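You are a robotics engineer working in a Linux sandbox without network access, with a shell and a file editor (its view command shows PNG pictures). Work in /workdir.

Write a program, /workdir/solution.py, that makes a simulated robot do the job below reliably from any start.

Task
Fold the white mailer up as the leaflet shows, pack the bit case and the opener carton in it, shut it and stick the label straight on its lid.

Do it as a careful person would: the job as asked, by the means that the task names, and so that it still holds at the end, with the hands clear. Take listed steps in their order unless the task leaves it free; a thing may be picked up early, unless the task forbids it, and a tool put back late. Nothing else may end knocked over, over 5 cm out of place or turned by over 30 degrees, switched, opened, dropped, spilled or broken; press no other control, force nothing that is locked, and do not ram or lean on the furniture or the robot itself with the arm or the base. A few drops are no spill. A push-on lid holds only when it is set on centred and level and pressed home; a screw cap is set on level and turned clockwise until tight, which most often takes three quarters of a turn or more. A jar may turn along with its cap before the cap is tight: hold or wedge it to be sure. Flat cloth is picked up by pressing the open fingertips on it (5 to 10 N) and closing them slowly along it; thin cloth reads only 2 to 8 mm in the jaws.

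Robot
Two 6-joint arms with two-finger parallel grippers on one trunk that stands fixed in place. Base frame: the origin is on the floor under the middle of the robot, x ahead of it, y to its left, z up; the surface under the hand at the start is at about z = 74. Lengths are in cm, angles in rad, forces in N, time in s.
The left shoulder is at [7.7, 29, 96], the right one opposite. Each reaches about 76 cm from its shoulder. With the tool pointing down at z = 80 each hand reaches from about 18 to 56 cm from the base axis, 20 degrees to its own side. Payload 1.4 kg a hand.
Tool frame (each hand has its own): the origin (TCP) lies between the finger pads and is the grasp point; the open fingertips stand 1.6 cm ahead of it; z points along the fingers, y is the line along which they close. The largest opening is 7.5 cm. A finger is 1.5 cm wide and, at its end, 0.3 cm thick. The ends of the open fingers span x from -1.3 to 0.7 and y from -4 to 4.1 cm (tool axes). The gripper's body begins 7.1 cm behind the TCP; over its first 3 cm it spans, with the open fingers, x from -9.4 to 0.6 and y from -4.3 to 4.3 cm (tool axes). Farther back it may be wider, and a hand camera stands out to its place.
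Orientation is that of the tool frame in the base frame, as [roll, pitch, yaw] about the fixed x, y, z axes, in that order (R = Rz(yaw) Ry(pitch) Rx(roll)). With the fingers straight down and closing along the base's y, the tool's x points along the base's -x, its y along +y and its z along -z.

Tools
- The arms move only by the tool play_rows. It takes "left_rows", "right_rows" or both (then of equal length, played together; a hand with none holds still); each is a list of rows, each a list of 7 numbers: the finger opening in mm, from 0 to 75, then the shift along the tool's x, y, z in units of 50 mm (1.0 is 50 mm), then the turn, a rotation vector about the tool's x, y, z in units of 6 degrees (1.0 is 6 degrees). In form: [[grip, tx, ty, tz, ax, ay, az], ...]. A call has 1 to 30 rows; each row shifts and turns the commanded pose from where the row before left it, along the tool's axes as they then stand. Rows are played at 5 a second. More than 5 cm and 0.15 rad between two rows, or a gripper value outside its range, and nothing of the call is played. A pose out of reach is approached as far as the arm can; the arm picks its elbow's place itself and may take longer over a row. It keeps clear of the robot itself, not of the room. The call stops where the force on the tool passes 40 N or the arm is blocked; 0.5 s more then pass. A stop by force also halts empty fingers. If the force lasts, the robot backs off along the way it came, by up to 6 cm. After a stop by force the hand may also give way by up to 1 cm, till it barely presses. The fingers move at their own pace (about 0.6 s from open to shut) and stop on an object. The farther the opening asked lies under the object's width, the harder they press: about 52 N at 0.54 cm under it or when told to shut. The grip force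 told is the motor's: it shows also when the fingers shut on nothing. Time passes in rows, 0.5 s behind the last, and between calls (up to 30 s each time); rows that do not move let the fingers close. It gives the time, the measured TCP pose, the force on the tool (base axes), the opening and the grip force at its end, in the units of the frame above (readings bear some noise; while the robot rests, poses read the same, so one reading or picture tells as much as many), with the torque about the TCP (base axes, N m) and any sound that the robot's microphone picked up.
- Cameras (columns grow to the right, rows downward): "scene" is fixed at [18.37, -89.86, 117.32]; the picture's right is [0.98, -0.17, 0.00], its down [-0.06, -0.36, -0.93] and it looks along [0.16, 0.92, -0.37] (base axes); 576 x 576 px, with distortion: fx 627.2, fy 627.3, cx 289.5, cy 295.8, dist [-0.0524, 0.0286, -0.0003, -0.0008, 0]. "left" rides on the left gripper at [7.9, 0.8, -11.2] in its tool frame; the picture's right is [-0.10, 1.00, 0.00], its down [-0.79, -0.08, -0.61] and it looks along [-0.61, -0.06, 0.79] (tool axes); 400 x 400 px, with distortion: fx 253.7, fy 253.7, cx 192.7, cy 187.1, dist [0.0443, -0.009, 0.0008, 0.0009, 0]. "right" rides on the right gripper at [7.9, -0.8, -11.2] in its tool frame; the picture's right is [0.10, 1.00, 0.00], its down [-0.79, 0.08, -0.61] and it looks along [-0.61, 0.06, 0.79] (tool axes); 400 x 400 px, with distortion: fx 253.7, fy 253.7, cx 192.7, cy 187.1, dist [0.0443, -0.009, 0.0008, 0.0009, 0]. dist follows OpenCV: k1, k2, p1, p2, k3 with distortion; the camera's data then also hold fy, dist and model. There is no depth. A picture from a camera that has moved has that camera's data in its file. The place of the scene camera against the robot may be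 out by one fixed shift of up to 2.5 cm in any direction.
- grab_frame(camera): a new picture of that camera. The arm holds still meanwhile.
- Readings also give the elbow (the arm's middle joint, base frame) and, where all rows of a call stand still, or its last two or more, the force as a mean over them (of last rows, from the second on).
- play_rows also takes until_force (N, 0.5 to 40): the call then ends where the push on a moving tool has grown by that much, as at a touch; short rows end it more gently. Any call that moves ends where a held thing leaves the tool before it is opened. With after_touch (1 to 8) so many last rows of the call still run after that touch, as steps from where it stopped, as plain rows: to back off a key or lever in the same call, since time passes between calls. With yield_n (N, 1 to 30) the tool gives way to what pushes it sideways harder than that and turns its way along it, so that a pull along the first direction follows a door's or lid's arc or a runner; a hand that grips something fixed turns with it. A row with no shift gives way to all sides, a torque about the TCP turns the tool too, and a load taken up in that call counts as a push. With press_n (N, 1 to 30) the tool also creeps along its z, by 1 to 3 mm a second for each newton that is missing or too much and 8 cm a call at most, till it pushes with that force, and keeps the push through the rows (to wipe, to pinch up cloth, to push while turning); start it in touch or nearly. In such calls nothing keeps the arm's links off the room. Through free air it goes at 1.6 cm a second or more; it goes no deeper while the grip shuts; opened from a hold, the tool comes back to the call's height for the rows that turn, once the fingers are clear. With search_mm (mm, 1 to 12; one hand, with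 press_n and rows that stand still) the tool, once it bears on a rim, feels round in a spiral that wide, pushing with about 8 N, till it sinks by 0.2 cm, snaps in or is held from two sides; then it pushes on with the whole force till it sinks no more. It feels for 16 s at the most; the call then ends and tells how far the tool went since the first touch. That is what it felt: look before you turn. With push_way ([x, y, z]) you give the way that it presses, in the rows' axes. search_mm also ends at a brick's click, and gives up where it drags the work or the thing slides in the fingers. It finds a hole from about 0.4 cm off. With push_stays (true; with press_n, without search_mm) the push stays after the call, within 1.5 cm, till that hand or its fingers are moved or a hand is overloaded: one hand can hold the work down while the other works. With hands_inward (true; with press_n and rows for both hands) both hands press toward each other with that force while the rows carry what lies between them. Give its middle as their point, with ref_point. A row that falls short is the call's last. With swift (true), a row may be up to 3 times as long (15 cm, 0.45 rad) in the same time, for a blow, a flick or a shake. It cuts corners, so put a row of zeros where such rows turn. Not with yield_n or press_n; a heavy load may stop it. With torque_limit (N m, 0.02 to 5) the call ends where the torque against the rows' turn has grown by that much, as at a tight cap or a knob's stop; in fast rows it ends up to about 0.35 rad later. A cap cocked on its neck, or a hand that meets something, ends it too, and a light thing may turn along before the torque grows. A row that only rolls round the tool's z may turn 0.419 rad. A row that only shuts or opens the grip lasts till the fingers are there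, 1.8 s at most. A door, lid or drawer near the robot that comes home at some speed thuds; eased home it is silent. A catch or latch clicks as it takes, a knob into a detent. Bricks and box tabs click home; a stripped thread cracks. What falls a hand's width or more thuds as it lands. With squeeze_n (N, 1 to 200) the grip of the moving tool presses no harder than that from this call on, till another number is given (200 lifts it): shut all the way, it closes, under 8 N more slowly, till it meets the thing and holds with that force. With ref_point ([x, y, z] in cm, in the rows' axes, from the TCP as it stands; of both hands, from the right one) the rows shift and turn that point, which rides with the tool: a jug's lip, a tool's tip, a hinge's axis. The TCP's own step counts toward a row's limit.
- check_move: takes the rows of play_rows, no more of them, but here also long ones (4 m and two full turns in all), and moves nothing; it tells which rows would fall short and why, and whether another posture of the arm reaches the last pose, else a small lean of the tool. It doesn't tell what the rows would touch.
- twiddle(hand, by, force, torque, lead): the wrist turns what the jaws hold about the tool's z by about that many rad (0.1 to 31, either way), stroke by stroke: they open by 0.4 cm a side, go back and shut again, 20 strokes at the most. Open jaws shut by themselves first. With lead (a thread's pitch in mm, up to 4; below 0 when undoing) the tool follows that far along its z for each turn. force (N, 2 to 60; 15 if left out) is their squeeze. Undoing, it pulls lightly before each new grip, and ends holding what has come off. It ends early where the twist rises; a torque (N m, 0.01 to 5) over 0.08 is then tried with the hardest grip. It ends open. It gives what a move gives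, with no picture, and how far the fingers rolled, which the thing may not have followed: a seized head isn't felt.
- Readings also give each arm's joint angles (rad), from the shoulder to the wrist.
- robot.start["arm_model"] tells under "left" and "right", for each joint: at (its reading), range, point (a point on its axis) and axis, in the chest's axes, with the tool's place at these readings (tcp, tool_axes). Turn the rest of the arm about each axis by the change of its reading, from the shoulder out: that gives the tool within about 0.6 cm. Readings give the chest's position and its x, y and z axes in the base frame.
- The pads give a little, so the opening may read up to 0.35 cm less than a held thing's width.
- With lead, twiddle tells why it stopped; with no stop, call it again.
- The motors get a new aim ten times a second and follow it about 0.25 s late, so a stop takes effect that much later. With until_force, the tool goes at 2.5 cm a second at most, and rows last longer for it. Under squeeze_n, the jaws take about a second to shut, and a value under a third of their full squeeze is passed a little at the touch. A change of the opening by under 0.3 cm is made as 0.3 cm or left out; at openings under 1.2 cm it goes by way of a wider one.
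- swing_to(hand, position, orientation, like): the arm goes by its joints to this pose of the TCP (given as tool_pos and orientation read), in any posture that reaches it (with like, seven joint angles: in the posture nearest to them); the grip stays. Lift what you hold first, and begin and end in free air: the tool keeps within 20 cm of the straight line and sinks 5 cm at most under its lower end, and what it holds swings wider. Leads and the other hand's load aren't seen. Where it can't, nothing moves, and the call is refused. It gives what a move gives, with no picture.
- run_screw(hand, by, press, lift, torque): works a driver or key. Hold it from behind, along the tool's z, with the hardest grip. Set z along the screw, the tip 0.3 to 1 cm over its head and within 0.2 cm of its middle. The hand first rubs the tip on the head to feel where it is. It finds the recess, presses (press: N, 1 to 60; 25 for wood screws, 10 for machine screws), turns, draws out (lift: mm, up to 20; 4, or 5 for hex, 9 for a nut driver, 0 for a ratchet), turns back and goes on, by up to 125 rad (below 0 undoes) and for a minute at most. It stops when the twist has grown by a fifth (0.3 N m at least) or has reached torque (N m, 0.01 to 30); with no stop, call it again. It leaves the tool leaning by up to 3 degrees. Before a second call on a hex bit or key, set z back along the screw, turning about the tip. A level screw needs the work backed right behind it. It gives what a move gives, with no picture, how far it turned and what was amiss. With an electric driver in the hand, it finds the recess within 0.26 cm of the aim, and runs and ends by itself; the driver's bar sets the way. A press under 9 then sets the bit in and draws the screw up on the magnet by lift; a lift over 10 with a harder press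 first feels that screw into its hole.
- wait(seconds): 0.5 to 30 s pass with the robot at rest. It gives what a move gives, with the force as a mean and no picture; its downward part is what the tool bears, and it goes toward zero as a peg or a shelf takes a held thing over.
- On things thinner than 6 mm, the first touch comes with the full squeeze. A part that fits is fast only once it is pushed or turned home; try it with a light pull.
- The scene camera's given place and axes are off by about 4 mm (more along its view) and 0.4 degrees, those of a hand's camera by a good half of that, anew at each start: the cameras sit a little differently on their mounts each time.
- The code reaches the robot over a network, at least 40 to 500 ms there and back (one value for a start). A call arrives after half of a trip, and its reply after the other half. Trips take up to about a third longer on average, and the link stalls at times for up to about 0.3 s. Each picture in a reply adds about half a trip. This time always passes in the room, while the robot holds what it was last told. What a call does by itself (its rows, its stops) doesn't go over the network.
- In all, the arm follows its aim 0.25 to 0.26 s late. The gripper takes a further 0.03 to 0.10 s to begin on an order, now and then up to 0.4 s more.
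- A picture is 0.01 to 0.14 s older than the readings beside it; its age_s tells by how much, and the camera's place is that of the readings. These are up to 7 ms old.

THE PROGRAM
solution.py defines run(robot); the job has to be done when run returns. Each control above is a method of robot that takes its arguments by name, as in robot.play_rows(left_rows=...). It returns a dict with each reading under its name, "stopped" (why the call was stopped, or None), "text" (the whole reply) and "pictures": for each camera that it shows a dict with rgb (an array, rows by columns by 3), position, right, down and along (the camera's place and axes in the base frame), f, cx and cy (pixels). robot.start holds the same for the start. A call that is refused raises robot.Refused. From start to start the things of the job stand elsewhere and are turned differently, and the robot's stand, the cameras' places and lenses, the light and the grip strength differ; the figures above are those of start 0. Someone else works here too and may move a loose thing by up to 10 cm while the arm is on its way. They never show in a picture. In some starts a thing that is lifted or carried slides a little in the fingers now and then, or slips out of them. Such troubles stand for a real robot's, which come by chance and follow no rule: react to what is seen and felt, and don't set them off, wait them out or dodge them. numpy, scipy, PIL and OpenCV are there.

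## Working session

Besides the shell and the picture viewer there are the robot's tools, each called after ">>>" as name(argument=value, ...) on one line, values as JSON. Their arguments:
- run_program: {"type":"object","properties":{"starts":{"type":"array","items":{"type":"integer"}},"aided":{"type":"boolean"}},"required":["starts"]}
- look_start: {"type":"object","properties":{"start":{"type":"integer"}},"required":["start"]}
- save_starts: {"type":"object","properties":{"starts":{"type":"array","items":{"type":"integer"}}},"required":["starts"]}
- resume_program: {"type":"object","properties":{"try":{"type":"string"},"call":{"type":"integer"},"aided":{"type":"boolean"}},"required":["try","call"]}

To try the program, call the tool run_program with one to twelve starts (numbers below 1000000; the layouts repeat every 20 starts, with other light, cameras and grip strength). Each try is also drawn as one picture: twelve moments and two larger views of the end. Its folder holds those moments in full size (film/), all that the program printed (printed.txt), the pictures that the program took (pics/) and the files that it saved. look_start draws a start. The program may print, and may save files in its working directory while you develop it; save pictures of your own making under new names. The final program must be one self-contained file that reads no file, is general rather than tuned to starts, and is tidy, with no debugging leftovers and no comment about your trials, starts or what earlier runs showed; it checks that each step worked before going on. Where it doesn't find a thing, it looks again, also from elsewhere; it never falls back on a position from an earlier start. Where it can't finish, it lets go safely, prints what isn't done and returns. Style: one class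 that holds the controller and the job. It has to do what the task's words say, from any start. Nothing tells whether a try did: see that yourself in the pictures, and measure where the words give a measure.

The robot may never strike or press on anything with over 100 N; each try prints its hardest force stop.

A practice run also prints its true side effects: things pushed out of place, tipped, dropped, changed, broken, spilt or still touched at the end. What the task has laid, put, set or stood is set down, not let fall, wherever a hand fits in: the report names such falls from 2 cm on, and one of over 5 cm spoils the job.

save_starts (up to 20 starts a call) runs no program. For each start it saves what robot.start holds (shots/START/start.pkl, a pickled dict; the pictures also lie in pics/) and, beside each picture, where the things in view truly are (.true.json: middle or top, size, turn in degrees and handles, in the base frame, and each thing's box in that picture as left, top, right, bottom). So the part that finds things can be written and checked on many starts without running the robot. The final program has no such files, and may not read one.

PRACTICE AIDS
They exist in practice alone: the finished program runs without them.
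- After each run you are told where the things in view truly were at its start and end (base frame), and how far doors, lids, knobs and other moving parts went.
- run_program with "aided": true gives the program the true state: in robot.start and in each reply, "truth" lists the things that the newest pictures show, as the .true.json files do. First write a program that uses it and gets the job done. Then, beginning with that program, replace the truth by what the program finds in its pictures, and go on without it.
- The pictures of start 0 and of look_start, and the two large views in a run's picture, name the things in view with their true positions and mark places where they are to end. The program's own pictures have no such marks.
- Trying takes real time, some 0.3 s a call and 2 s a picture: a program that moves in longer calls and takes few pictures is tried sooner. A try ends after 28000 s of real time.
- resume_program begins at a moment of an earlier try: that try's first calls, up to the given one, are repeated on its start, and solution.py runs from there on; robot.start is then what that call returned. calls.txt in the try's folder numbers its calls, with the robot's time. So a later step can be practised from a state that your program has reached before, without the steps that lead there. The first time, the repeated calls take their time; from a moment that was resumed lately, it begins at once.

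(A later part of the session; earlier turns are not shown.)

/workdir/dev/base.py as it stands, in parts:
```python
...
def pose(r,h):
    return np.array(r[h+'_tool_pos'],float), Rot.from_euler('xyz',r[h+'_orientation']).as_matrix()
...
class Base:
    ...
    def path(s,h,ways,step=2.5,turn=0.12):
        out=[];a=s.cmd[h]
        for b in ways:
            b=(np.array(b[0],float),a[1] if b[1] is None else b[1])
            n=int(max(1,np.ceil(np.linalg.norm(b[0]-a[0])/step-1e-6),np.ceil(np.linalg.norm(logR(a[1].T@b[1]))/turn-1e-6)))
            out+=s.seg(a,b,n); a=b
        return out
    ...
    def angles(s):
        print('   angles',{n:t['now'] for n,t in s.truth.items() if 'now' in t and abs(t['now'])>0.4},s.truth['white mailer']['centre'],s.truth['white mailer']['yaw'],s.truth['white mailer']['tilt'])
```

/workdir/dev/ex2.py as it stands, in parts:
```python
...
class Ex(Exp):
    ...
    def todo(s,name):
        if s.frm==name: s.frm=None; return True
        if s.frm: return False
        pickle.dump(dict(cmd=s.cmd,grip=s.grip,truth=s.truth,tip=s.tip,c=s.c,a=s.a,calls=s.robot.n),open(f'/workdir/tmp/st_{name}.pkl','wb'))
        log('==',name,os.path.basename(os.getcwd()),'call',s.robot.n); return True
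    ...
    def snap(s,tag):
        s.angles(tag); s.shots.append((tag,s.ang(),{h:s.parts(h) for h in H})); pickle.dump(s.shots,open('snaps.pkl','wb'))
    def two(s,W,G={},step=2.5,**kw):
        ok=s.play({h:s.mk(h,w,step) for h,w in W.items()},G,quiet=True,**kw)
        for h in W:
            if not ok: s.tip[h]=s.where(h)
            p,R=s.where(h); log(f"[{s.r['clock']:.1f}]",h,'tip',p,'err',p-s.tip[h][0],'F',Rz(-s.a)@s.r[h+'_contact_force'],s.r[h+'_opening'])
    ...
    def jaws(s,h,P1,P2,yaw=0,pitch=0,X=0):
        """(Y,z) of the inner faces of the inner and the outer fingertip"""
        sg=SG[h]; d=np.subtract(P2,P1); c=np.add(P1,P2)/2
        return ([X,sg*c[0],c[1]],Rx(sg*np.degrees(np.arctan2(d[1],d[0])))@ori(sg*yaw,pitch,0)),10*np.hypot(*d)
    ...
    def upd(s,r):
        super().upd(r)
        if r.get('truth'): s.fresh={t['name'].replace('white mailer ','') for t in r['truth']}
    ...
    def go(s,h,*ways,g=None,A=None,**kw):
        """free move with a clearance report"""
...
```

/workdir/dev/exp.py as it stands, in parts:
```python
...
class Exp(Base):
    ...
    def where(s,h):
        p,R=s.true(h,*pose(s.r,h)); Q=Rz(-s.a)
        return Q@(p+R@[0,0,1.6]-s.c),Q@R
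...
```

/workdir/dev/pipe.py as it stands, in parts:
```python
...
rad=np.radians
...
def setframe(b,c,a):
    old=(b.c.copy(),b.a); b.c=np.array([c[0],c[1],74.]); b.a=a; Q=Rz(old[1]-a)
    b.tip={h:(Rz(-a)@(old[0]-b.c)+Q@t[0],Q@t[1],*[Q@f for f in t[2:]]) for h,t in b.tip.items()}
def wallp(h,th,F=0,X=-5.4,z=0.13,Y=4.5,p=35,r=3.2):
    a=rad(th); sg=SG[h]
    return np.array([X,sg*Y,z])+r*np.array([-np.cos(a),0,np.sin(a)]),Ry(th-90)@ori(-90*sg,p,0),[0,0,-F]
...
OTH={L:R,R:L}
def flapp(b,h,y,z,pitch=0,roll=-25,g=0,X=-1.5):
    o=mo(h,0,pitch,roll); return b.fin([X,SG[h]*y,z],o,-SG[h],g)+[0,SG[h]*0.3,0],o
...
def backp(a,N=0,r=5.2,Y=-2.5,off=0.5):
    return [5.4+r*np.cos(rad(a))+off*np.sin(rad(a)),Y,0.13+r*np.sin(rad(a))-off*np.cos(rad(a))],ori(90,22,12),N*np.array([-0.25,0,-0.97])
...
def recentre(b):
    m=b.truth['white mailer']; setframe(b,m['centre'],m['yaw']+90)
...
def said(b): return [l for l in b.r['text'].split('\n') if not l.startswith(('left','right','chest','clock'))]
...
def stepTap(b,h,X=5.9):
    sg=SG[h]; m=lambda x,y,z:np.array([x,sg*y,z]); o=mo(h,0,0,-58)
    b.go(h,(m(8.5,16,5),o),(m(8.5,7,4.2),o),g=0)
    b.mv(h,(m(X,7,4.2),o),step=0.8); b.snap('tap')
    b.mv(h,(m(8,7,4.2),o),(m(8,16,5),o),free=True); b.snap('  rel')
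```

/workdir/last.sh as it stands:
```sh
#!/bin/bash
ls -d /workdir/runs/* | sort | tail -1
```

View /workdir/tmp/a.png

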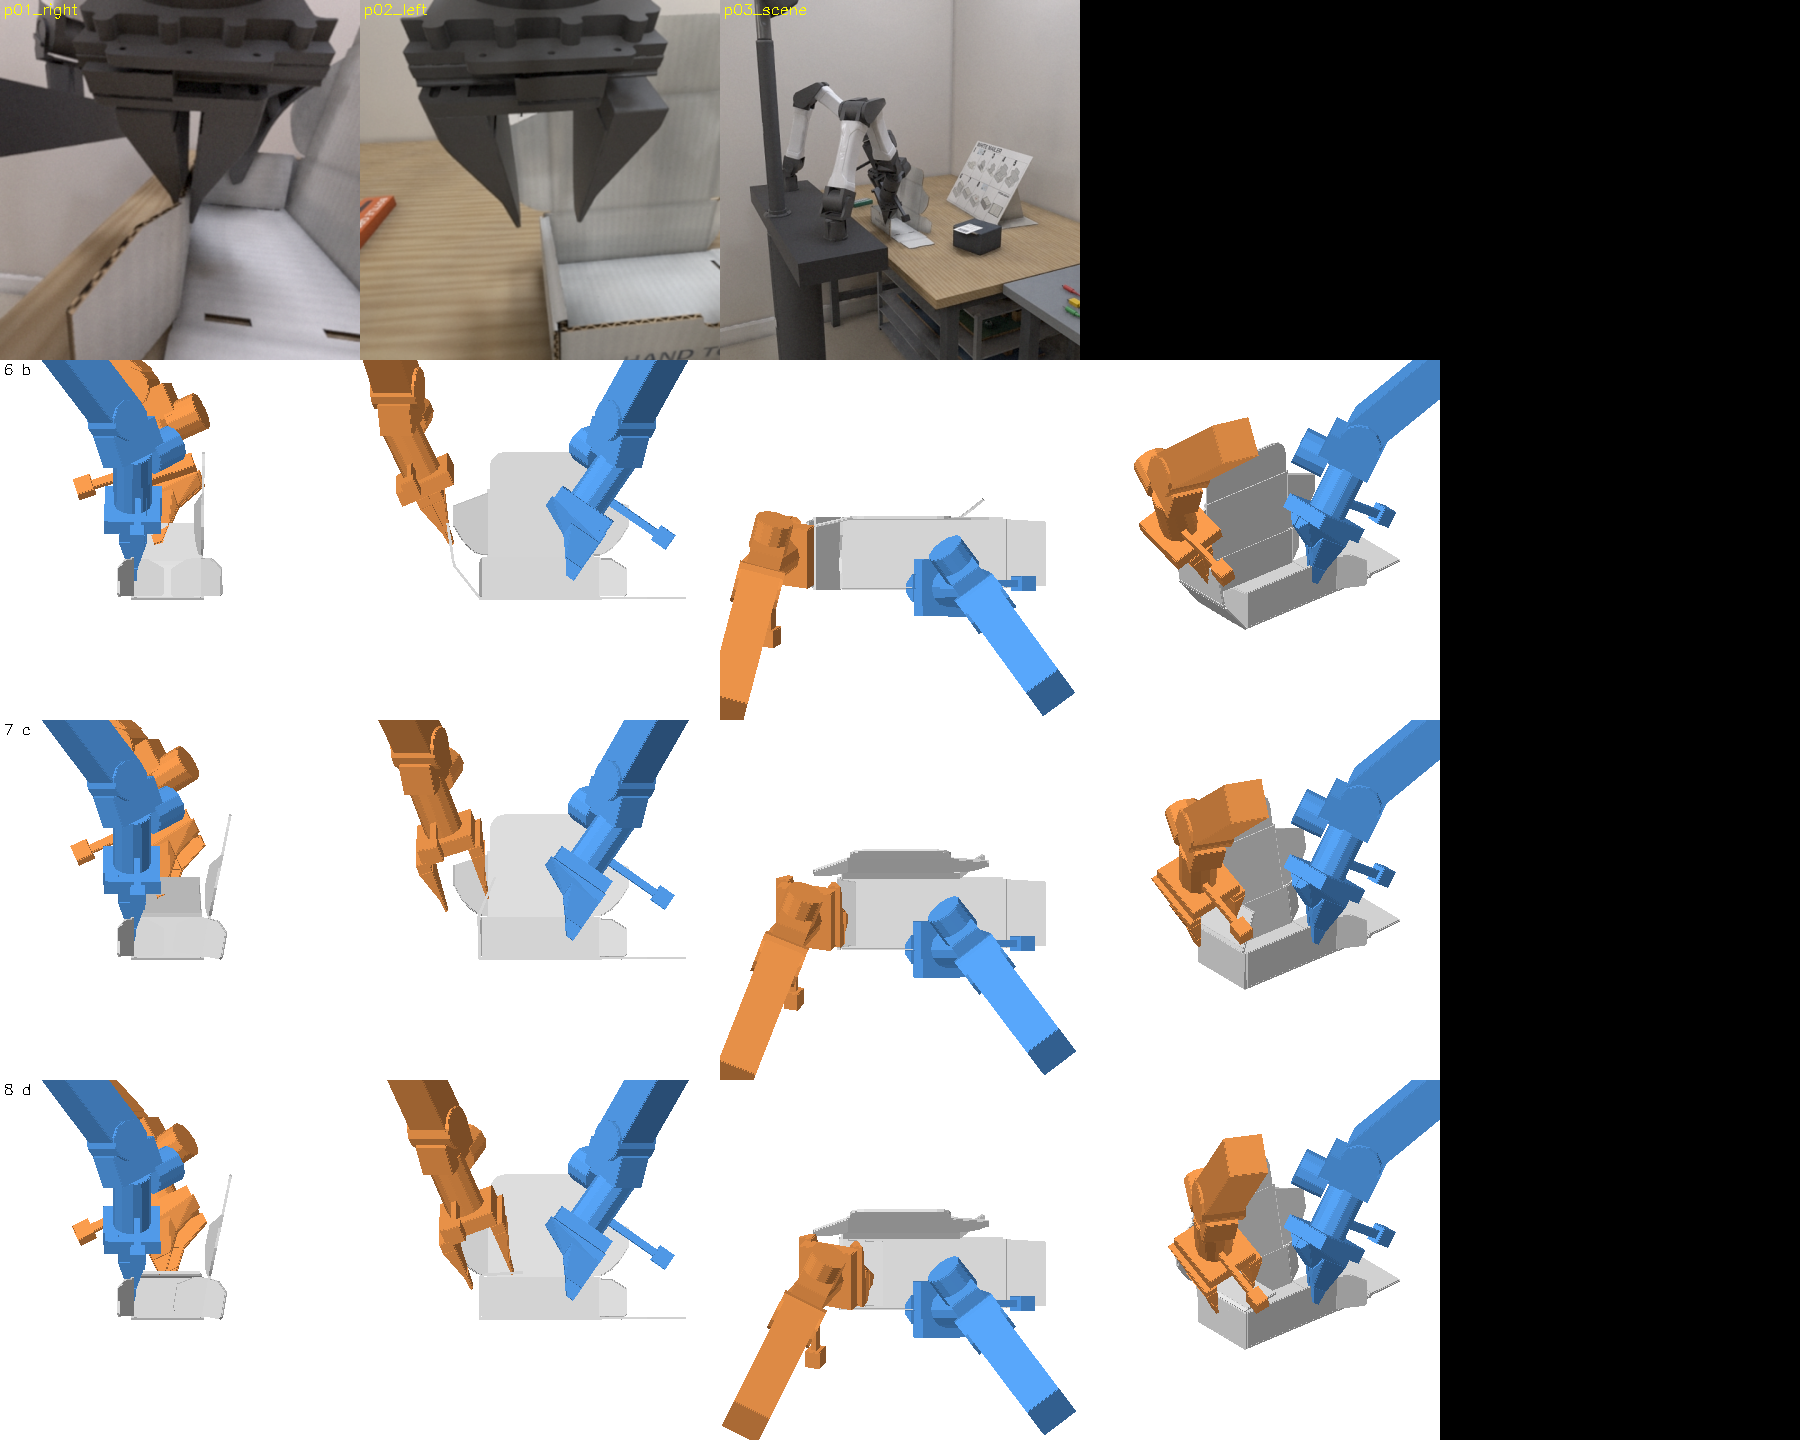

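```bash
cd /workdir && cat > solution.py <<'EOF'
import sys; sys.path.insert(0,'/workdir/dev')
from pipe import *
def run(robot):
    b=Ex(robot,11,'click'); b.quiet=('Lwing','Rfear','Rbear','lid'); b.lenient=True; b.todo('click')
    b.cmd={h:pose(b.r,h) for h in H}; b.tip={h:b.where(h) for h in H}
    for i in range(3):
        b.r=robot.wait(seconds=0.5); b.upd(b.r); log(said(b),b.r['left_opening']); b.angles('w')
    b.d(L,[0,0,0],g=35); b.snap('open'); b.d(L,[0,0,5.5]);  b.snap('up')
    o=ori(0,25,-5)
    b.mv(L,([0,9,8],o),g=0); b.mv(L,([0,9,6.8],o),([0,9,6.8],o,[0,0,-15]),step=0.5); b.snap('press')
    b.mv(L,([0,9,8],o)); b.snap('rel')
    b.go(L,([1,17,10],o)); stepTap(b,L)
    b.go(L,([1,17,10],o),([-1,9,8],o)); b.mv(L,([-1,9,6.8],o),([-1,9,6.8],o,[0,0,-15]),step=0.5); b.snap('press')
    b.mv(L,([-1,9,8],o)); b.snap('rel')
EOF
```

```text
(no output)
```

>>> resume_program(try="069_start11", call=97, aided=true)

```text
start 11: the program ran to its end; ended at 248 s after 15 calls; force stops 0; side effects: swap box front is still touched; picture: runs/070_start11/film.png
truly, at the start (base frame, cm): white mailer middle [37.8, 2.7, 74.1], turned -87.0 degrees; bit case middle [37.4, 34.9, 74.9], turned -164.0 degrees; white mailer inside top [38.2, 2.7, 74.3], turned -87.0 degrees; opener carton middle [54.1, 35.6, 74.9], turned -175.0 degrees; label middle [50.2, -30.5, 81.5], turned -74.0 degrees; white mailer left inner wall middle [36.9, 22.1, 74.1], turned to 0.0 degrees (shut 90.0, open 0.0); white mailer left wall top middle [37.0, 18.6, 74.1], turned to 0.0 degrees (shut 90.0, open 0.0); white mailer left outer wall middle [37.2, 15.1, 74.1], turned to -0.0 degrees (shut 90.0, open 0.0); white mailer left front ear middle [28.8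, 13.6, 74.1], turned to -0.0 degrees (shut 90.0, open 0.0); white mailer left back ear middle [45.6, 14.4, 74.1], turned to 0.0 degrees (shut 90.0, open 0.0); white mailer left lid wing middle [54.2, 14.0, 74.1], turned to 0.0 degrees (shut 90.0, open 0.0); white mailer front wall middle [29.3, 2.3, 74.1], turned to 0.0 degrees (shut 90.0, open 0.0); white mailer back wall middle [46.3, 3.1, 74.1], turned to -0.0 degrees (shut 90.0, open 0.0); label feeder middle [54.3, -29.3, 77.7], turned -74.0 degrees; white mailer right inner wall middle [38.7, -16.7, 74.1], turned to 0.0 degrees (shut 90.0, open 0.0); white mailer lid middle [54.7, 3.5, 74.1], turned to -0.0 degrees (shut 90.0, open 0.0)
truly, at the end (base frame, cm): white mailer middle [38.3, 1.5, 74.1], turned -89.0 degrees; bit case middle [37.4, 34.9, 74.9], turned -164.0 degrees; white mailer inside top [38.7, 1.5, 74.3], turned -89.0 degrees; label middle [50.2, -30.5, 81.5], turned -74.0 degrees; white mailer left wall top middle [38.2, 10.5, 80.6], turned to 73.0 degrees (shut 90.0, open 0.0); white mailer front wall middle [32.9, 1.4, 77.3], turned to 89.2 degrees (shut 90.0, open 0.0); white mailer right front ear middle [31.9, -9.7, 77.1], turned to -27.2 degrees (shut 90.0, open 0.0); white mailer left inner wall middle [38.2, 10.1, 77.6], turned to 106.1 degrees (shut 90.0, open 0.0); white mailer left outer wall middle [38.2, 10.8, 77.3], turned to 89.8 degrees (shut 90.0, open 0.0); white mailer left front ear middle [35.2, 10.5, 77.2], turned to 89.5 degrees (shut 90.0, open 0.0); white mailer left lid wing middle [43.0, 12.0, 85.7], turned to 15.8 degrees (shut 90.0, open 0.0); white mailer left back ear middle [41.2, 10.5, 77.1], turned to 89.5 degrees (shut 90.0, open 0.0); white mailer right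 outer wall middle [38.4, -11.0, 74.2], turned to 0.2 degrees (shut 90.0, open 0.0); white mailer lid middle [43.7, 1.5, 85.7], turned to -1.9 degrees (shut 90.0, open 0.0); white mailer back wall middle [43.7, 1.5, 77.3], turned to 90.6 degrees (shut 90.0, open 0.0); white mailer right wall top middle [38.4, -14.5, 74.2], turned to -0.0 degrees (shut 90.0, open 0.0)
truly, parts that move: white mailer left inner wall turns from 90 (shut) to 0 (open) degrees: 0 at the start, 0 to 107 on the way, 106.1 at the end; white mailer left wall top turns from 90 (shut) to 0 (open) degrees: 0 at the start, 0 to 82.5 on the way, 73 at the end; white mailer left outer wall turns from 90 (shut) to 0 (open) degrees: -0 at the start, -0 to 90.4 on the way, 89.8 at the end; white mailer left front ear turns from 90 (shut) to 0 (open) degrees: -0 at the start, -0 to 90.1 on the way, 89.5 at the end; white mailer left back ear turns from 90 (shut) to 0 (open) degrees: 0 at the start, 0 to 90.8 on the way, 89.5 at the end; white mailer left lid wing turns from 90 (shut) to 0 (open) degrees: 0 at the start, 0 to 28.8 on the way, 15.8 at the end; white mailer front wall turns from 90 (shut) to 0 (open) degrees: 0 at the start, 0 to 90.3 on the way, 89.2 at the end; white mailer back wall turns from 90 (shut) to 0 (open) degrees: -0 at the start, -0 to 92.5 on the way, 90.6 at the end
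```

```bash
cd /workdir && cat $(./last.sh)/log.txt
```

```text
[] 0.85
    w front=89 back=83 Lfear=90 Lbear=90 Louter=90 Ltop=73 Linner=107 | box [0.1 0.  0.2] 0 0
[] 0.85
    w front=89 back=83 Lfear=90 Lbear=90 Louter=90 Ltop=73 Linner=107 | box [0.1 0.  0.2] 0 0
[] 0.85
    w front=89 back=83 Lfear=90 Lbear=90 Louter=90 Ltop=73 Linner=107 | box [0.1 0.  0.2] 0 0
[226.6] left tip [-0.74  8.99  2.55] err [-0.18  0.45 -0.21] [1. 0. 0.] F [-1.  0.  1.] 3.45
    open front=89 back=83 Lfear=90 Lbear=90 Louter=90 Ltop=73 Linner=106 | box [0.1 0.  0.1] 0 0
[227.9] left tip [-0.75  8.86  7.77] err [-0.19  0.32 -0.48] [ 1.  0. -0.] F [ 0.  0. -2.] 3.45
    up front=89 back=83 Lfear=90 Lbear=90 Louter=90 Ltop=73 Linner=106 | box [0.1 0.  0.1] 0 0
[229.4] left tip [-0.42  9.26  7.55] err [-0.42  0.26 -0.45] [1. 1. 0.] F [ 3. -1. -0.] 0.0
[231.3] left tip [-0.7   9.57  6.14] err [-0.7   0.57 -0.66] [1. 1. 0.] F [-2.  1. 14.] 0.0
    press front=89 back=83 Lfear=90 Lbear=90 Louter=90 Ltop=73 Linner=106 | box [0.1 0.  0.1] 0 0
[232.6] left tip [-0.32  9.2   7.61] err [-0.32  0.2  -0.39] [ 1.  1. -0.] F [ 1. -1. -2.] 0.0
    rel front=89 back=83 Lfear=90 Lbear=90 Louter=90 Ltop=73 Linner=106 | box [0.1 0.  0.1] 0 0
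[234.2] left tip [ 0.94 17.19  9.73] err [-0.06  0.19 -0.27] [1. 1. 0.] F [ 3. -1. -1.] 0.0
[237.9] left tip [8.12 7.02 3.83] err [-0.38  0.02 -0.37] [-0.  0. -0.] F [ 5.  1. -2.] 0.0
[239.5] left tip [6.16 7.01 4.14] err [ 0.26  0.01 -0.06] [-0. -1. -0.] F [ 6.  1. -2.] 0.0
    tap front=89 back=91 Lfear=90 Lbear=90 Louter=90 Ltop=73 Linner=106 | box [0.1 0.  0.2] 0 0
[241.2] left tip [ 7.95 16.    5.12] err [-0.05  0.    0.12] [ 0.  0. -0.] F [-6. -2.  2.] 0.0
      rel front=89 back=91 Lfear=90? Lbear=90 Louter=90 Ltop=73 Linner=106 | box [0.1 0.  0.2] 0 0
[244.9] left tip [-1.05  8.97  7.82] err [-0.05 -0.03 -0.18] [-0. -0. -0.] F [-2.  2.  0.] 0.0
[246.8] left tip [-1.72  9.48  6.23] err [-0.72  0.48 -0.57] [ 1.  1. -0.] F [ 2. -0.  7.] 0.0
    press front=89 back=91 Lfear=90 Lbear=90 Louter=90 Ltop=73 Linner=106 | box [0.1 0.  0.1] 1 0
[248.2] left tip [-1.06  9.05  7.99] err [-0.06  0.05 -0.01] [ 0. -0. -0.] F [ 0.  1. -2.] 0.0
    rel front=89 back=91 Lfear=90 Lbear=90 Louter=90 Ltop=73 Linner=106 | box [0.1 0.  0.1] 1 0
```

```bash
cd /workdir && cat >> dev/pipe.py <<'EOF'
def stepScoop(b,h,lean=90):
    k=OTH[h]; F=lambda *a,**kw:flapp(b,h,*a,**kw)
    b.mv(k,wallp(k,80,6),wallp(k,62,0),wallp(k,62,0,z=3.6)); b.snap('lifted')
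    b.go(h,F(24,9,0,-30),F(25,3,0,-50),F(24,1.0,0,-50),g=0)
    b.mv(h,F(20.3,0.9,0,-50),step=1); b.snap('under')
    b.mv(k,wallp(k,64,0),wallp(k,lean,15),step=1); b.snap('down')
    b.mv(h,F(19.8,1.8,0,-48),F(19,3,5,-42),F(17.8,4.8,18,-36),F(15.8,6.8,30,-30),step=1.2); b.snap('a')
    b.mv(h,F(13,8.7,33),step=1.2); b.snap('b')
def stepRoll(b,h,X=-1,p=33):
    recentre(b)
    def J(P1,P2,step=0.5):
        w,g=b.jaws(h,P1,P2,pitch=p,X=X); b.mv(h,w,g=g,step=step); b.snap('r')
    F=lambda *a:flapp(b,h,*a,g=65,X=X)
    b.mv(h,F(12,9,p,-20),g=65,step=1.2)
    b.mv(h,F(10,9.7,p,-15),F(7.5,9.7,p,-20),step=1.2); b.snap('c')
    b.mv(h,F(5.3,8.6,p,-22),F(4.0,7.0,p,-22),step=1.2); b.snap('d')
    J((4.0,5.8),(9.8,4.3)); J((4.6,4.4),(9.7,3.7)); J((5.2,3.8),(9.8,3.4)); J((6.0,3.2),(9.8,3.0)); J((6.8,2.8),(9.8,2.7)); J((7.5,2.5),(9.8,2.5)); J((8.1,2.4),(9.6,2.4))
    b.d(h,[0,0,0],g=0); b.snap('shut')
    for i in range(2): b.r=b.robot.wait(seconds=1); b.upd(b.r); log(said(b),b.r[h+'_opening']); b.angles('w')
    b.d(h,[0,0,0],g=35); b.snap('open'); b.d(h,[0,0,8]);  b.snap('up'); b.pic(h); b.pic(OTH[h])
EOF
cat > solution.py <<'EOF'
import sys; sys.path.insert(0,'/workdir/dev')
from pipe import *
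def run(robot):
    b=Ex(robot,11,'scoop2'); b.quiet=('Rfear','Rbear','lid'); b.lenient=True
    b.todo('scoop2'); stepTap(b,L); stepScoop(b,L,90)
    b.todo('half2'); stepRoll(b,L)
    b.todo('click')
EOF
```

```text
(no output)
```

>>> resume_program(try="067_start11", call=77, aided=true)

```text
start 11: the program ran to its end; ended at 229 s after 26 calls; force stops 0; side effects: swap box front is still touched; picture: runs/071_start11/film.png
truly, at the start (base frame, cm): white mailer middle [37.8, 2.7, 74.1], turned -87.0 degrees; bit case middle [37.4, 34.9, 74.9], turned -164.0 degrees; white mailer inside top [38.2, 2.7, 74.3], turned -87.0 degrees; opener carton middle [54.1, 35.6, 74.9], turned -175.0 degrees; label middle [50.2, -30.5, 81.5], turned -74.0 degrees; white mailer left inner wall middle [36.9, 22.1, 74.1], turned to 0.0 degrees (shut 90.0, open 0.0); white mailer left wall top middle [37.0, 18.6, 74.1], turned to 0.0 degrees (shut 90.0, open 0.0); white mailer left outer wall middle [37.2, 15.1, 74.1], turned to -0.0 degrees (shut 90.0, open 0.0); white mailer left front ear middle [28.8, 13.6, 74.1], turned to -0.0 degrees (shut 90.0, open 0.0); white mailer left back ear middle [45.6, 14.4, 74.1], turned to 0.0 degrees (shut 90.0, open 0.0); white mailer left lid wing middle [54.2, 14.0, 74.1], turned to 0.0 degrees (shut 90.0, open 0.0); white mailer front wall middle [29.3, 2.3, 74.1], turned to 0.0 degrees (shut 90.0, open 0.0); white mailer back wall middle [46.3, 3.1, 74.1], turned to -0.0 degrees (shut 90.0, open 0.0); label feeder middle [54.3, -29.3, 77.7], turned -74.0 degrees; white mailer right inner wall middle [38.7, -16.7, 74.1], turned to 0.0 degrees (shut 90.0, open 0.0); white mailer lid middle [54.7,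 3.5, 74.1], turned to -0.0 degrees (shut 90.0, open 0.0)
truly, at the end (base frame, cm): white mailer middle [38.2, 1.3, 74.2], turned -90.0 degrees; bit case middle [37.4, 34.9, 74.9], turned -164.0 degrees; white mailer inside top [38.6, 1.3, 74.3], turned -90.0 degrees; opener carton middle [54.1, 35.6, 74.9], turned -175.0 degrees; label middle [50.2, -30.5, 81.5], turned -74.0 degrees; white mailer front wall middle [32.8, 1.4, 77.3], turned to 89.8 degrees (shut 90.0, open 0.0); white mailer left inner wall middle [38.2, 11.4, 80.9], turned to 65.0 degrees (shut 90.0, open 0.0); white mailer right front ear middle [31.7, -9.8, 77.2], turned to -27.1 degrees (shut 90.0, open 0.0); white mailer left lid wing middle [43.6, 10.7, 85.9], turned to 60.8 degrees (shut 90.0, open 0.0); white mailer left wall top middle [38.2, 14.4, 79.6], turned to 42.5 degrees (shut 90.0, open 0.0); white mailer left front ear middle [35.2, 10.5, 77.2], turned to 86.5 degrees (shut 90.0, open 0.0); white mailer left outer wall middle [38.2, 12.6, 76.7], turned to 53.3 degrees (shut 90.0, open 0.0); white mailer left back ear middle [41.7, 10.5, 77.5], turned to 85.7 degrees (shut 90.0, open 0.0); white mailer right outer wall middle [38.2, -11.2, 74.2], turned to 0.3 degrees (shut 90.0, open 0.0); white mailer back wall middle [44.1, 1.3, 77.3], turned to 81.5 degrees (shut 90.0, open 0.0); white mailer lid middle [45.5, 1.3, 85.5], turned to -2.2 degrees (shut 90.0, open 0.0)
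truly, parts that move: white mailer left inner wall turns from 90 (shut) to 0 (open) degrees: 0 at the start, -1.7 to 111.9 on the way, 65 at the end; white mailer left wall top turns from 90 (shut) to 0 (open) degrees: 0 at the start, 0 to 76.8 on the way, 42.5 at the end; white mailer left outer wall turns from 90 (shut) to 0 (open) degrees: -0 at the start, -0 to 90.4 on the way, 53.3 at the end; white mailer left front ear turns from 90 (shut) to 0 (open) degrees: -0 at the start, -0 to 90.3 on the way, 86.5 at the end; white mailer left back ear turns from 90 (shut) to 0 (open) degrees: 0 at the start, 0 to 101.5 on the way, 85.7 at the end; white mailer left lid wing turns from 90 (shut) to 0 (open) degrees: 0 at the start, 0 to 94.9 on the way, 60.8 at the end; white mailer front wall turns from 90 (shut) to 0 (open) degrees: 0 at the start, 0 to 91.9 on the way, 89.8 at the end; white mailer back wall turns from 90 (shut) to 0 (open) degrees: -0 at the start, -0 to 92.5 on the way, 81.5 at the end
```

```bash
cd /workdir && tail -n +14 $(./last.sh)/log.txt
```

```text
    a front=90 back=91 Lfear=84 Lbear=86 Lwing=13 Louter=29 Ltop=28 Linner=13 | box [ 0.19 -0.3   0.2 ] -1 0
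[206.2] left tip [-1.19 13.57  8.65] err [ 0.31  0.27 -0.05] [ 0. -1.  0.] F [ 3.  2. -2.] 0.0
    b front=90 back=91 Lfear=86 Lbear=87 Lwing=13 Louter=53 Ltop=21 Linner=7 | box [ 0.19 -0.3   0.2 ] -1 0
== half2 071_start11 call 86
[207.5] left tip [-0.63 15.78  7.73] err [-0.24  0.42 -0.34] [1. 1. 0.] F [-4.  2.  2.] 6.44
[209.3] left tip [-0.7  11.82  8.28] err [-0.31  0.96 -0.49] [2. 1. 1.] F [-4.  5.  2.] 6.44
    c front=92 back=70 Lfear=90 Lbear=91 Lwing=95 Louter=90 Ltop=12 Linner=-2 | box [0.1 0.  0.4] 0 2
[211.0] left tip [0.02 7.45 6.11] err [0.36 0.14 0.13] [ 0. -1.  0.] F [-3.  3.  4.] 6.46
    d front=91 back=75 Lfear=90 Lbear=101 Lwing=62 Louter=90 Ltop=70 Linner=17 | box [0.1 0.  0.3] 0 1
[212.3] left tip [-0.36  6.69  5.48] err [ 0.64 -0.21  0.43] [-1. -1. -0.] F [-1.  4.  2.] 5.96
    r front=90 back=77 Lfear=90 Lbear=102 Lwing=62 Louter=90 Ltop=73 Linner=24 | box [0.1 0.  0.2] 0 1
[213.7] left tip [-0.3   6.78  4.49] err [ 0.7  -0.37  0.44] [-1. -1.  0.] F [-2.  3.  3.] 5.15
    r front=90 back=77 Lfear=90 Lbear=99 Lwing=62 Louter=90 Ltop=66 Linner=49 | box [0.1 0.  0.2] 0 1
[214.9] left tip [-0.4   7.16  3.89] err [ 0.6  -0.34  0.29] [-1. -1.  0.] F [-2.  2.  3.] 4.69
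    r front=90 back=80 Lfear=89 Lbear=91 Lwing=62 Louter=88 Ltop=73 Linner=54 | box [0.1 0.  0.1] 0 0
[216.5] left tip [-0.48  7.6   3.38] err [ 0.52 -0.3   0.28] [-1. -1.  0.] F [-2.  1.  4.] 3.8
    r front=90 back=81 Lfear=89 Lbear=90 Lwing=62 Louter=88 Ltop=77 Linner=62 | box [0.1 0.  0.1] 0 0
[217.7] left tip [-0.42  8.02  3.12] err [ 0.58 -0.28  0.37] [-1. -1.  1.] F [-1.  1.  5.] 3.01
    r front=90 back=81 Lfear=89 Lbear=89 Lwing=64 Louter=88 Ltop=77 Linner=73 | box [0.1 0.  0.1] 0 0
[219.1] left tip [-0.47  8.25  2.86] err [ 0.53 -0.4   0.36] [-2. -1.  1.] F [-0.  1.  3.] 2.3
    r front=90 back=81 Lfear=89 Lbear=89 Lwing=68 Louter=89 Ltop=75 Linner=86 | box [0.1 0.  0.1] 0 0
[220.5] left tip [-0.52  8.62  2.66] err [ 0.48 -0.23  0.26] [-1. -1.  0.] F [-0. -0.  2.] 1.5
    r front=90 back=81 Lfear=90 Lbear=90 Lwing=70 Louter=90 Ltop=66 Linner=107 | box [ 0.1 -0.1  0.1] 0 0
[221.9] left tip [-0.52  8.86  2.62] err [0.48 0.01 0.22] [-0. -1.  0.] F [-2.  2.  2.] 0.85
    shut front=90 back=81 Lfear=90 Lbear=90 Lwing=73 Louter=90 Ltop=68 Linner=112 | box [ 0.1 -0.1  0.1] 0 0
[] 0.85
    w front=90 back=81 Lfear=90 Lbear=90 Lwing=73 Louter=90 Ltop=68 Linner=112 | box [ 0.1 -0.1  0.1] 0 0
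[] 0.85
    w front=90 back=81 Lfear=90 Lbear=90 Lwing=73 Louter=90 Ltop=68 Linner=112 | box [ 0.1 -0.1  0.1] 0 0
[226.4] left tip [-0.66  8.71  2.53] err [ 0.34 -0.14  0.13] [-1. -1.  0.] F [-2.  0.  1.] 3.54
    open front=90 back=82 Lfear=89 Lbear=89 Lwing=62 Louter=89 Ltop=63 Linner=97 | box [ 0.1 -0.1  0.1] 0 0
[228.0] left tip [-0.99  8.78 10.38] err [ 0.01 -0.07 -0.02] [-0.  0.  0.] F [ 0. -0. -2.] 3.54
    up front=90 back=82 Lfear=86 Lbear=86 Lwing=61 Louter=53 Ltop=42 Linner=65 | box [ 0.1 -0.1  0.2] 0 0
== click 071_start11 call 103
```

```bash
cd /workdir && tail -1 runs/070_start11/calls.txt; cat > solution.py <<'EOF'
import sys; sys.path.insert(0,'/workdir/dev')
from pipe import *
def run(robot):
    b=Ex(robot,11,'click'); b.quiet=('Lwing','Rfear','Rbear','lid'); b.lenient=True; b.todo('click'); b.upd(robot.start)
    b.cmd[L]=pose(b.r,L); b.tip[L]=b.where(L); b.grip[L]=0
    o=ori(-80,0,8)
    b.go(L,([-1,12,11],ori(-40,20,0)),([-0.5,8.9,8],o))
    for F in (5,12,20,28):
        b.mv(L,([-0.5,8.9,6.7],o),([-0.5,8.9,6.7],o,[0,0,-F]),step=0.5); b.snap('press')
    b.mv(L,([-0.5,8.9,8],o)); b.snap('rel')
EOF
```

```text
112 248.2 s play_rows
```

>>> resume_program(try="070_start11", call=112, aided=true)

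```text
start 11: the program ran to its end; ended at 262 s after 6 calls; force stops 0; side effects: swap box front is still touched; picture: runs/072_start11/film.png
truly, at the start (base frame, cm): white mailer middle [37.8, 2.7, 74.1], turned -87.0 degrees; bit case middle [37.4, 34.9, 74.9], turned -164.0 degrees; white mailer inside top [38.2, 2.7, 74.3], turned -87.0 degrees; opener carton middle [54.1, 35.6, 74.9], turned -175.0 degrees; label middle [50.2, -30.5, 81.5], turned -74.0 degrees; white mailer left inner wall middle [36.9, 22.1, 74.1], turned to 0.0 degrees (shut 90.0, open 0.0); white mailer left wall top middle [37.0, 18.6, 74.1], turned to 0.0 degrees (shut 90.0, open 0.0); white mailer left outer wall middle [37.2, 15.1, 74.1], turned to -0.0 degrees (shut 90.0, open 0.0); white mailer left front ear middle [28.8, 13.6, 74.1], turned to -0.0 degrees (shut 90.0, open 0.0); white mailer left back ear middle [45.6, 14.4, 74.1], turned to 0.0 degrees (shut 90.0, open 0.0); white mailer left lid wing middle [54.2, 14.0, 74.1], turned to 0.0 degrees (shut 90.0, open 0.0); white mailer front wall middle [29.3, 2.3, 74.1], turned to 0.0 degrees (shut 90.0, open 0.0); white mailer back wall middle [46.3, 3.1, 74.1], turned to -0.0 degrees (shut 90.0, open 0.0); label feeder middle [54.3, -29.3, 77.7], turned -74.0 degrees; white mailer right inner wall middle [38.7, -16.7, 74.1], turned to 0.0 degrees (shut 90.0, open 0.0); white mailer lid middle [54.7, 3.5, 74.1], turned to -0.0 degrees (shut 90.0, open 0.0)
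truly, at the end (base frame, cm): white mailer middle [38.3, 1.5, 74.1], turned -90.0 degrees; bit case middle [37.4, 34.9, 74.9], turned -164.0 degrees; white mailer inside top [38.7, 1.5, 74.3], turned -90.0 degrees; opener carton middle [54.1, 35.6, 74.9], turned -175.0 degrees; label middle [50.2, -30.5, 81.5], turned -74.0 degrees; white mailer left wall top middle [38.2, 10.5, 80.5], turned to 89.0 degrees (shut 90.0, open 0.0); white mailer front wall middle [32.9, 1.4, 77.3], turned to 89.2 degrees (shut 90.0, open 0.0); white mailer right front ear middle [31.9, -9.7, 77.1], turned to -27.2 degrees (shut 90.0, open 0.0); white mailer left inner wall middle [38.2, 10.1, 77.4], turned to 90.3 degrees (shut 90.0, open 0.0); white mailer left outer wall middle [38.2, 10.8, 77.3], turned to 89.6 degrees (shut 90.0, open 0.0); white mailer left lid wing middle [43.3, 12.0, 85.7], turned to 15.8 degrees (shut 90.0, open 0.0); white mailer left front ear middle [35.2, 10.5, 77.2], turned to 89.5 degrees (shut 90.0, open 0.0); white mailer left back ear middle [41.3, 10.5, 77.2], turned to 89.5 degrees (shut 90.0, open 0.0); white mailer right outer wall middle [38.4, -11.0, 74.2], turned to 0.2 degrees (shut 90.0, open 0.0); white mailer lid middle [44.0, 1.5, 85.7], turned to -2.0 degrees (shut 90.0, open 0.0); white mailer back wall middle [43.7, 1.5, 77.3], turned to 89.4 degrees (shut 90.0, open 0.0)
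truly, parts that move: white mailer left inner wall turns from 90 (shut) to 0 (open) degrees: 0 at the start, 0 to 107 on the way, 90.3 at the end; white mailer left wall top turns from 90 (shut) to 0 (open) degrees: 0 at the start, 0 to 90.1 on the way, 89 at the end; white mailer left outer wall turns from 90 (shut) to 0 (open) degrees: -0 at the start, -0 to 90.4 on the way, 89.6 at the end; white mailer left front ear turns from 90 (shut) to 0 (open) degrees: -0 at the start, -0 to 90.1 on the way, 89.5 at the end; white mailer left back ear turns from 90 (shut) to 0 (open) degrees: 0 at the start, 0 to 90.1 on the way, 89.5 at the end; white mailer left lid wing turns from 90 (shut) to 0 (open) degrees: 0 at the start, 0 to 15.8 on the way, 15.8 at the end; white mailer front wall turns from 90 (shut) to 0 (open) degrees: 0 at the start, 0 to 89.7 on the way, 89.2 at the end; white mailer back wall turns from 90 (shut) to 0 (open) degrees: -0 at the start, -0 to 90.6 on the way, 89.4 at the end
```

```bash
cd /workdir && cat $(./last.sh)/log.txt
```

```text
   near {'tuck': (-0.1, 'body', array([-1., 11., 10.]))}
[251.8] left tip [-0.47  8.88  8.18] err [ 0.03 -0.02  0.18] [-0.  0.  1.] F [ 2. -3. -0.] 0.0
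[253.3] left tip [-0.64  8.93  6.59] err [-0.14  0.03 -0.11] [-0.  0.  0.] F [-0.  0.  2.] 0.0
    press front=89 back=89 Lfear=90 Lbear=90 Louter=90 Ltop=73 Linner=106 | box [0.2 0.1 0.2] 0 0
[254.8] left tip [-0.71  8.83  6.35] err [-0.21 -0.07 -0.35] [-0.  1. -0.] F [-0.  0.  4.] 0.0
    press front=89 back=89 Lfear=90 Lbear=90 Louter=90 Ltop=77 Linner=102 | box [0.2 0.1 0.1] 0 0
[257.0] left cmd [36.13 10.32 81.15] err [0.94 0.26 0.8 ] rot [ 1.1 -2.5 -0.3] F [1.8, -2.3, 15.6] open 0.0 ['heard: click, click']
[257.0] left tip [-0.73  8.85  6.15] err [-0.23 -0.05 -0.55] [-0.  1. -0.] F [ 2. -2. 16.] 0.0
    press front=89 back=89 Lfear=90 Lbear=90 Louter=90 Ltop=86 Linner=94 | box [0.2 0.1 0.1] 0 0
[260.0] left tip [-0.92  8.88  6.  ] err [-0.42 -0.02 -0.7 ] [ 0.  2. -0.] F [-0.  0. 23.] 0.0
    press front=89 back=89 Lfear=90 Lbear=90 Louter=90 Ltop=90 Linner=90 | box [0.2 0.1 0.1] 0 0
[261.9] left tip [-0.47  8.83  7.8 ] err [ 0.03 -0.07 -0.2 ] [-0.  0. -0.] F [ 2. -4. -1.] 0.0
    rel front=89 back=89 Lfear=90 Lbear=90 Louter=90 Ltop=89 Linner=90 | box [0.2 0.1 0.1] 0 0
```

```bash
cd /workdir && cat >> dev/pipe.py <<'EOF'
def lid2(b,w,l,F=0,dz=0,r=7.7,Y=6,p=32):
    o=Ry(90-l)@ori(-90,p,0); c=lambda a:np.array([np.cos(rad(a)),0,np.sin(rad(a))])
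    return np.array([5.4,Y,0.13+dz])+6.32*c(w)+r*c(l),o,[0,0,-F]
def stepE3(b,top=157,N=28,back=45):
    P=lambda w,l=None,F=0:lid2(b,w,w if l is None else l,F)
    b.mv(L,P(92)); setframe(b,(36,-1),0); b.mv(L,P(92),P(92,F=9),step=1.5); b.snap('carried')
    b.mv(L,*[P(a,F=9) for a in np.linspace(98,139,9)],step=1.5); b.snap('139')
    o=backp(0)[1]
    b.go(R,([3,-14,14],o),backp(138,off=4)[:2],g=0)
    b.mv(R,backp(138),backp(142,12),step=1); b.snap('touch')
    b.two({L:[P(top,top-20)],R:[backp(149,20),backp(top,N)]},step=0.5); b.snap('press')
    b.upd(b.robot.wait(seconds=3)); b.angles('held')
    b.mv(L,*[P(top-3,top-a) for a in (30,40,back+5)],step=1); b.snap('bent'); b.pic('scene')
    b.upd(b.robot.wait(seconds=3)); b.angles('held')
    b.mv(L,P(top-3,top-30)); b.snap('eased')
    b.two({L:[P(139,115,8)],R:[backp(149,14),backp(141,8)]},step=0.5); b.snap('back')
    b.mv(R,backp(138,off=4),([3,-14,14],o),([-4,-26,16],ori(30,15,0)),free=True)
    b.mv(L,*[P(a,max(a-24,78),4) for a in np.linspace(134,96,8)],step=2); b.snap('94')
    b.mv(L,P(96,78),g=50); b.snap('free')
EOF
cat > solution.py <<'EOF'
import sys; sys.path.insert(0,'/workdir/dev')
from pipe import *
def run(robot):
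    b=Ex(robot,11,'E'); b.quiet=('Rfear','Rbear','Lbear'); b.lenient=True
    b.todo('E'); stepE3(b)
    b.todo('T3')
EOF
```

```text
(no output)
```

>>> resume_program(try="041_start11", call=18, aided=true)

```text
start 11: the program ran to its end; ended at 81 s after 15 calls; force stops 1, the hardest at 42 N; side effects: none; picture: runs/073_start11/film.png
truly, at the start (base frame, cm): white mailer middle [37.8, 2.7, 74.1], turned -87.0 degrees; bit case middle [37.4, 34.9, 74.9], turned -164.0 degrees; white mailer inside top [38.2, 2.7, 74.3], turned -87.0 degrees; opener carton middle [54.1, 35.6, 74.9], turned -175.0 degrees; label middle [50.2, -30.5, 81.5], turned -74.0 degrees; white mailer left inner wall middle [36.9, 22.1, 74.1], turned to 0.0 degrees (shut 90.0, open 0.0); white mailer left wall top middle [37.0, 18.6, 74.1], turned to 0.0 degrees (shut 90.0, open 0.0); white mailer left outer wall middle [37.2, 15.1, 74.1], turned to -0.0 degrees (shut 90.0, open 0.0); white mailer left front ear middle [28.8, 13.6, 74.1], turned to -0.0 degrees (shut 90.0, open 0.0); white mailer left back ear middle [45.6, 14.4, 74.1], turned to 0.0 degrees (shut 90.0, open 0.0); white mailer left lid wing middle [54.2, 14.0, 74.1], turned to 0.0 degrees (shut 90.0, open 0.0); white mailer front wall middle [29.3, 2.3, 74.1], turned to 0.0 degrees (shut 90.0, open 0.0); white mailer back wall middle [46.3, 3.1, 74.1], turned to -0.0 degrees (shut 90.0, open 0.0); label feeder middle [54.3, -29.3, 77.7], turned -74.0 degrees; white mailer right inner wall middle [38.7, -16.7, 74.1], turned to 0.0 degrees (shut 90.0, open 0.0); white mailer lid middle [54.7, 3.5, 74.1], turned to -0.0 degrees (shut 90.0, open 0.0)
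truly, at the end (base frame, cm): white mailer middle [32.1, -1.1, 74.1], turned -90.0 degrees; bit case middle [37.4, 34.9, 74.9], turned -164.0 degrees; white mailer inside top [32.5, -1.1, 74.3], turned -90.0 degrees; opener carton middle [54.1, 35.6, 74.9], turned -175.0 degrees; label middle [50.2, -30.5, 81.5], turned -74.0 degrees; white mailer left lid wing middle [41.6, 9.3, 84.7], turned to 16.1 degrees (shut 90.0, open 0.0); white mailer tuck flap middle [44.2, -1.1, 92.3], turned to 0.8 degrees (shut 90.0, open 0.0); white mailer lid middle [42.2, -1.1, 84.5], turned to 17.5 degrees (shut 90.0, open 0.0); white mailer left back ear middle [39.1, 10.3, 76.7], turned to 0.0 degrees (shut 90.0, open 0.0); white mailer back wall middle [39.2, -1.1, 76.8], turned to 57.6 degrees (shut 90.0, open 0.0); white mailer right inner wall middle [32.0, -20.5, 74.2], turned to 0.0 degrees (shut 90.0, open 0.0); white mailer left outer wall middle [32.1, 11.4, 74.2], turned to 0.4 degrees (shut 90.0, open 0.0); white mailer right lid wing middle [42.2, -11.6, 84.6], turned to 0.0 degrees (shut 90.0, open 0.0); white mailer right wall top middle [32.0, -17.1, 74.2], turned to 0.0 degrees (shut 90.0, open 0.0); white mailer left wall top middle [32.1, 14.9, 74.2], turned to -0.0 degrees (shut 90.0, open 0.0); white mailer right back ear middle [39.1, -12.5, 76.7], turned to 0.0 degrees (shut 90.0, open 0.0)
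truly, parts that move: white mailer left inner wall turns from 90 (shut) to 0 (open) degrees: 0 at the start, 0 to 0 on the way, 0 at the end; white mailer left wall top turns from 90 (shut) to 0 (open) degrees: 0 at the start, 0 to 0 on the way, -0 at the end; white mailer left outer wall turns from 90 (shut) to 0 (open) degrees: -0 at the start, -0 to 0.7 on the way, 0.4 at the end; white mailer left front ear turns from 90 (shut) to 0 (open) degrees: -0 at the start, -0 to 0.2 on the way, 0.2 at the end; white mailer left back ear turns from 90 (shut) to 0 (open) degrees: 0 at the start, 0 to 0 on the way, 0 at the end; white mailer left lid wing turns from 90 (shut) to 0 (open) degrees: 0 at the start, 0 to 38.9 on the way, 16.1 at the end; white mailer front wall turns from 90 (shut) to 0 (open) degrees: 0 at the start, 0 to 1 on the way, 0.9 at the end; white mailer back wall turns from 90 (shut) to 0 (open) degrees: -0 at the start, -0 to 109.5 on the way, 57.6 at the end
```

```bash
cd /workdir && cat $(./last.sh)/log.txt
```

```text
[46.3] left tip [ 5.1   5.9  14.02] err [ 0.19 -0.1  -0.13] [-0. -1. -0.] F [ 5. -2.  1.] 0.21
[48.0] left tip [ 4.74  5.98 13.84] err [-0.17 -0.02 -0.31] [0. 1. 0.] F [-1.  2.  7.] 0.21
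    carried back=81 lid=10 Lwing=16 | box [-1.4  0.   0.1] 0 0
[50.6] left tip [-4.27  5.8  10.37] err [ 0.91 -0.2   1.04] [ 0. -4.  1.] F [-4.  2. 12.] 0.23
    139 back=108 lid=36 Lwing=16 | box [-1.2 -0.3  0.1] 1 0
   near {'back': (0.3, 'tip', array([ 4., -2.,  7.])), 'lid': (0.3, 'tip', array([ 4., -2.,  7.]))}
[54.9] right tip [ 4.08 -2.7   6.67] err [-0.13 -0.2   0.08] [-1.  0.  0.] F [ 5.  1. -0.] 0.0
[57.1] right tip [ 3.09 -2.49  3.06] err [ 1.48  0.01 -0.66] [ 0. -4.  0.] F [ 5. -0.  5.] 0.0
    touch back=109 lid=34 Lwing=16 | box [-1.2 -0.3  0.1] 1 0
[58.7] left tip [-4.46  5.76 10.25] err [ 1.59 -0.24  2.4 ] F [-9.   6.1 14.2] 0.23
[58.7] right tip [ 3.44 -2.72  0.95] err [ 2.64 -0.22 -1.68] F [ 7.2 -0.3  9.5] 0.0
    press back=110 lid=35 Lwing=16 | box [-1.2 -0.4  0.2] 1 0
    held back=110 lid=35 Lwing=16 | box [-1.2 -0.4  0.1] 1 0
[64.5] left cmd [33.07  6.19 85.78] err [ 1.87 -1.01  2.38] rot [ -1.6 -11.5  -1.9] F [-6.8, 4.8, 9.3] open 0.21 ['stopped in row 6 (left hand): the force on the tool passed its limit at 42 N (the readings are from after the stop); the commanded pose is now the mea']
[64.5] left tip [-0.51  4.95 12.84] err [0. 0. 0.] [0. 0. 0.] F [-7.  5.  9.] 0.21
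    bent back=98 lid=20 Lwing=16 | box [-1.4 -1.1  0.1] -2 0
    held back=98 lid=20 Lwing=16 | box [-1.4 -1.1  0.1] -2 0
[69.9] left tip [-3.39  5.05 11.3 ] err [ 1.52 -0.95  2.25] [-1. -6. -1.] F [-2.  2. 11.] 0.23
    eased back=109 lid=24 Lwing=16 | box [-1.2 -1.3  0.2] -1 0
[72.1] left tip [-0.88  5.1  12.41] err [ 1.74 -0.9   1.15] F [-3.1 -1.3 11.7] 0.23
[72.1] right tip [ 5.42 -2.23  3.71] err [ 3.74  0.27 -0.08] F [ 0.7  1.  -2.3] 0.0
    back back=97 lid=25 Lwing=16 | box [-1.2 -1.3  0.2] 0 0
[76.7] right tip [ -1.36 -25.68  14.54] err [ 2.64  0.32 -1.46] [  2. -11.   2.] F [-0. -1. -1.] 0.0
[79.2] left tip [ 6.55  5.79 12.95] err [ 0.21 -0.21 -0.99] [-1. -0. -0.] F [-4.  1.  3.] 0.21
    94 back=58 lid=20 Lwing=16 | box [-3.6 -0.2  0.2] 0 0
[80.6] left tip [ 5.74  6.3  13.14] err [-0.6  0.3 -0.8] [0. 2. 0.] F [-5.  2. -2.] 4.99
    free back=58 lid=18 Lwing=16 | box [-3.9 -0.1  0.1] 0 0
== T3 073_start11 call 33
```

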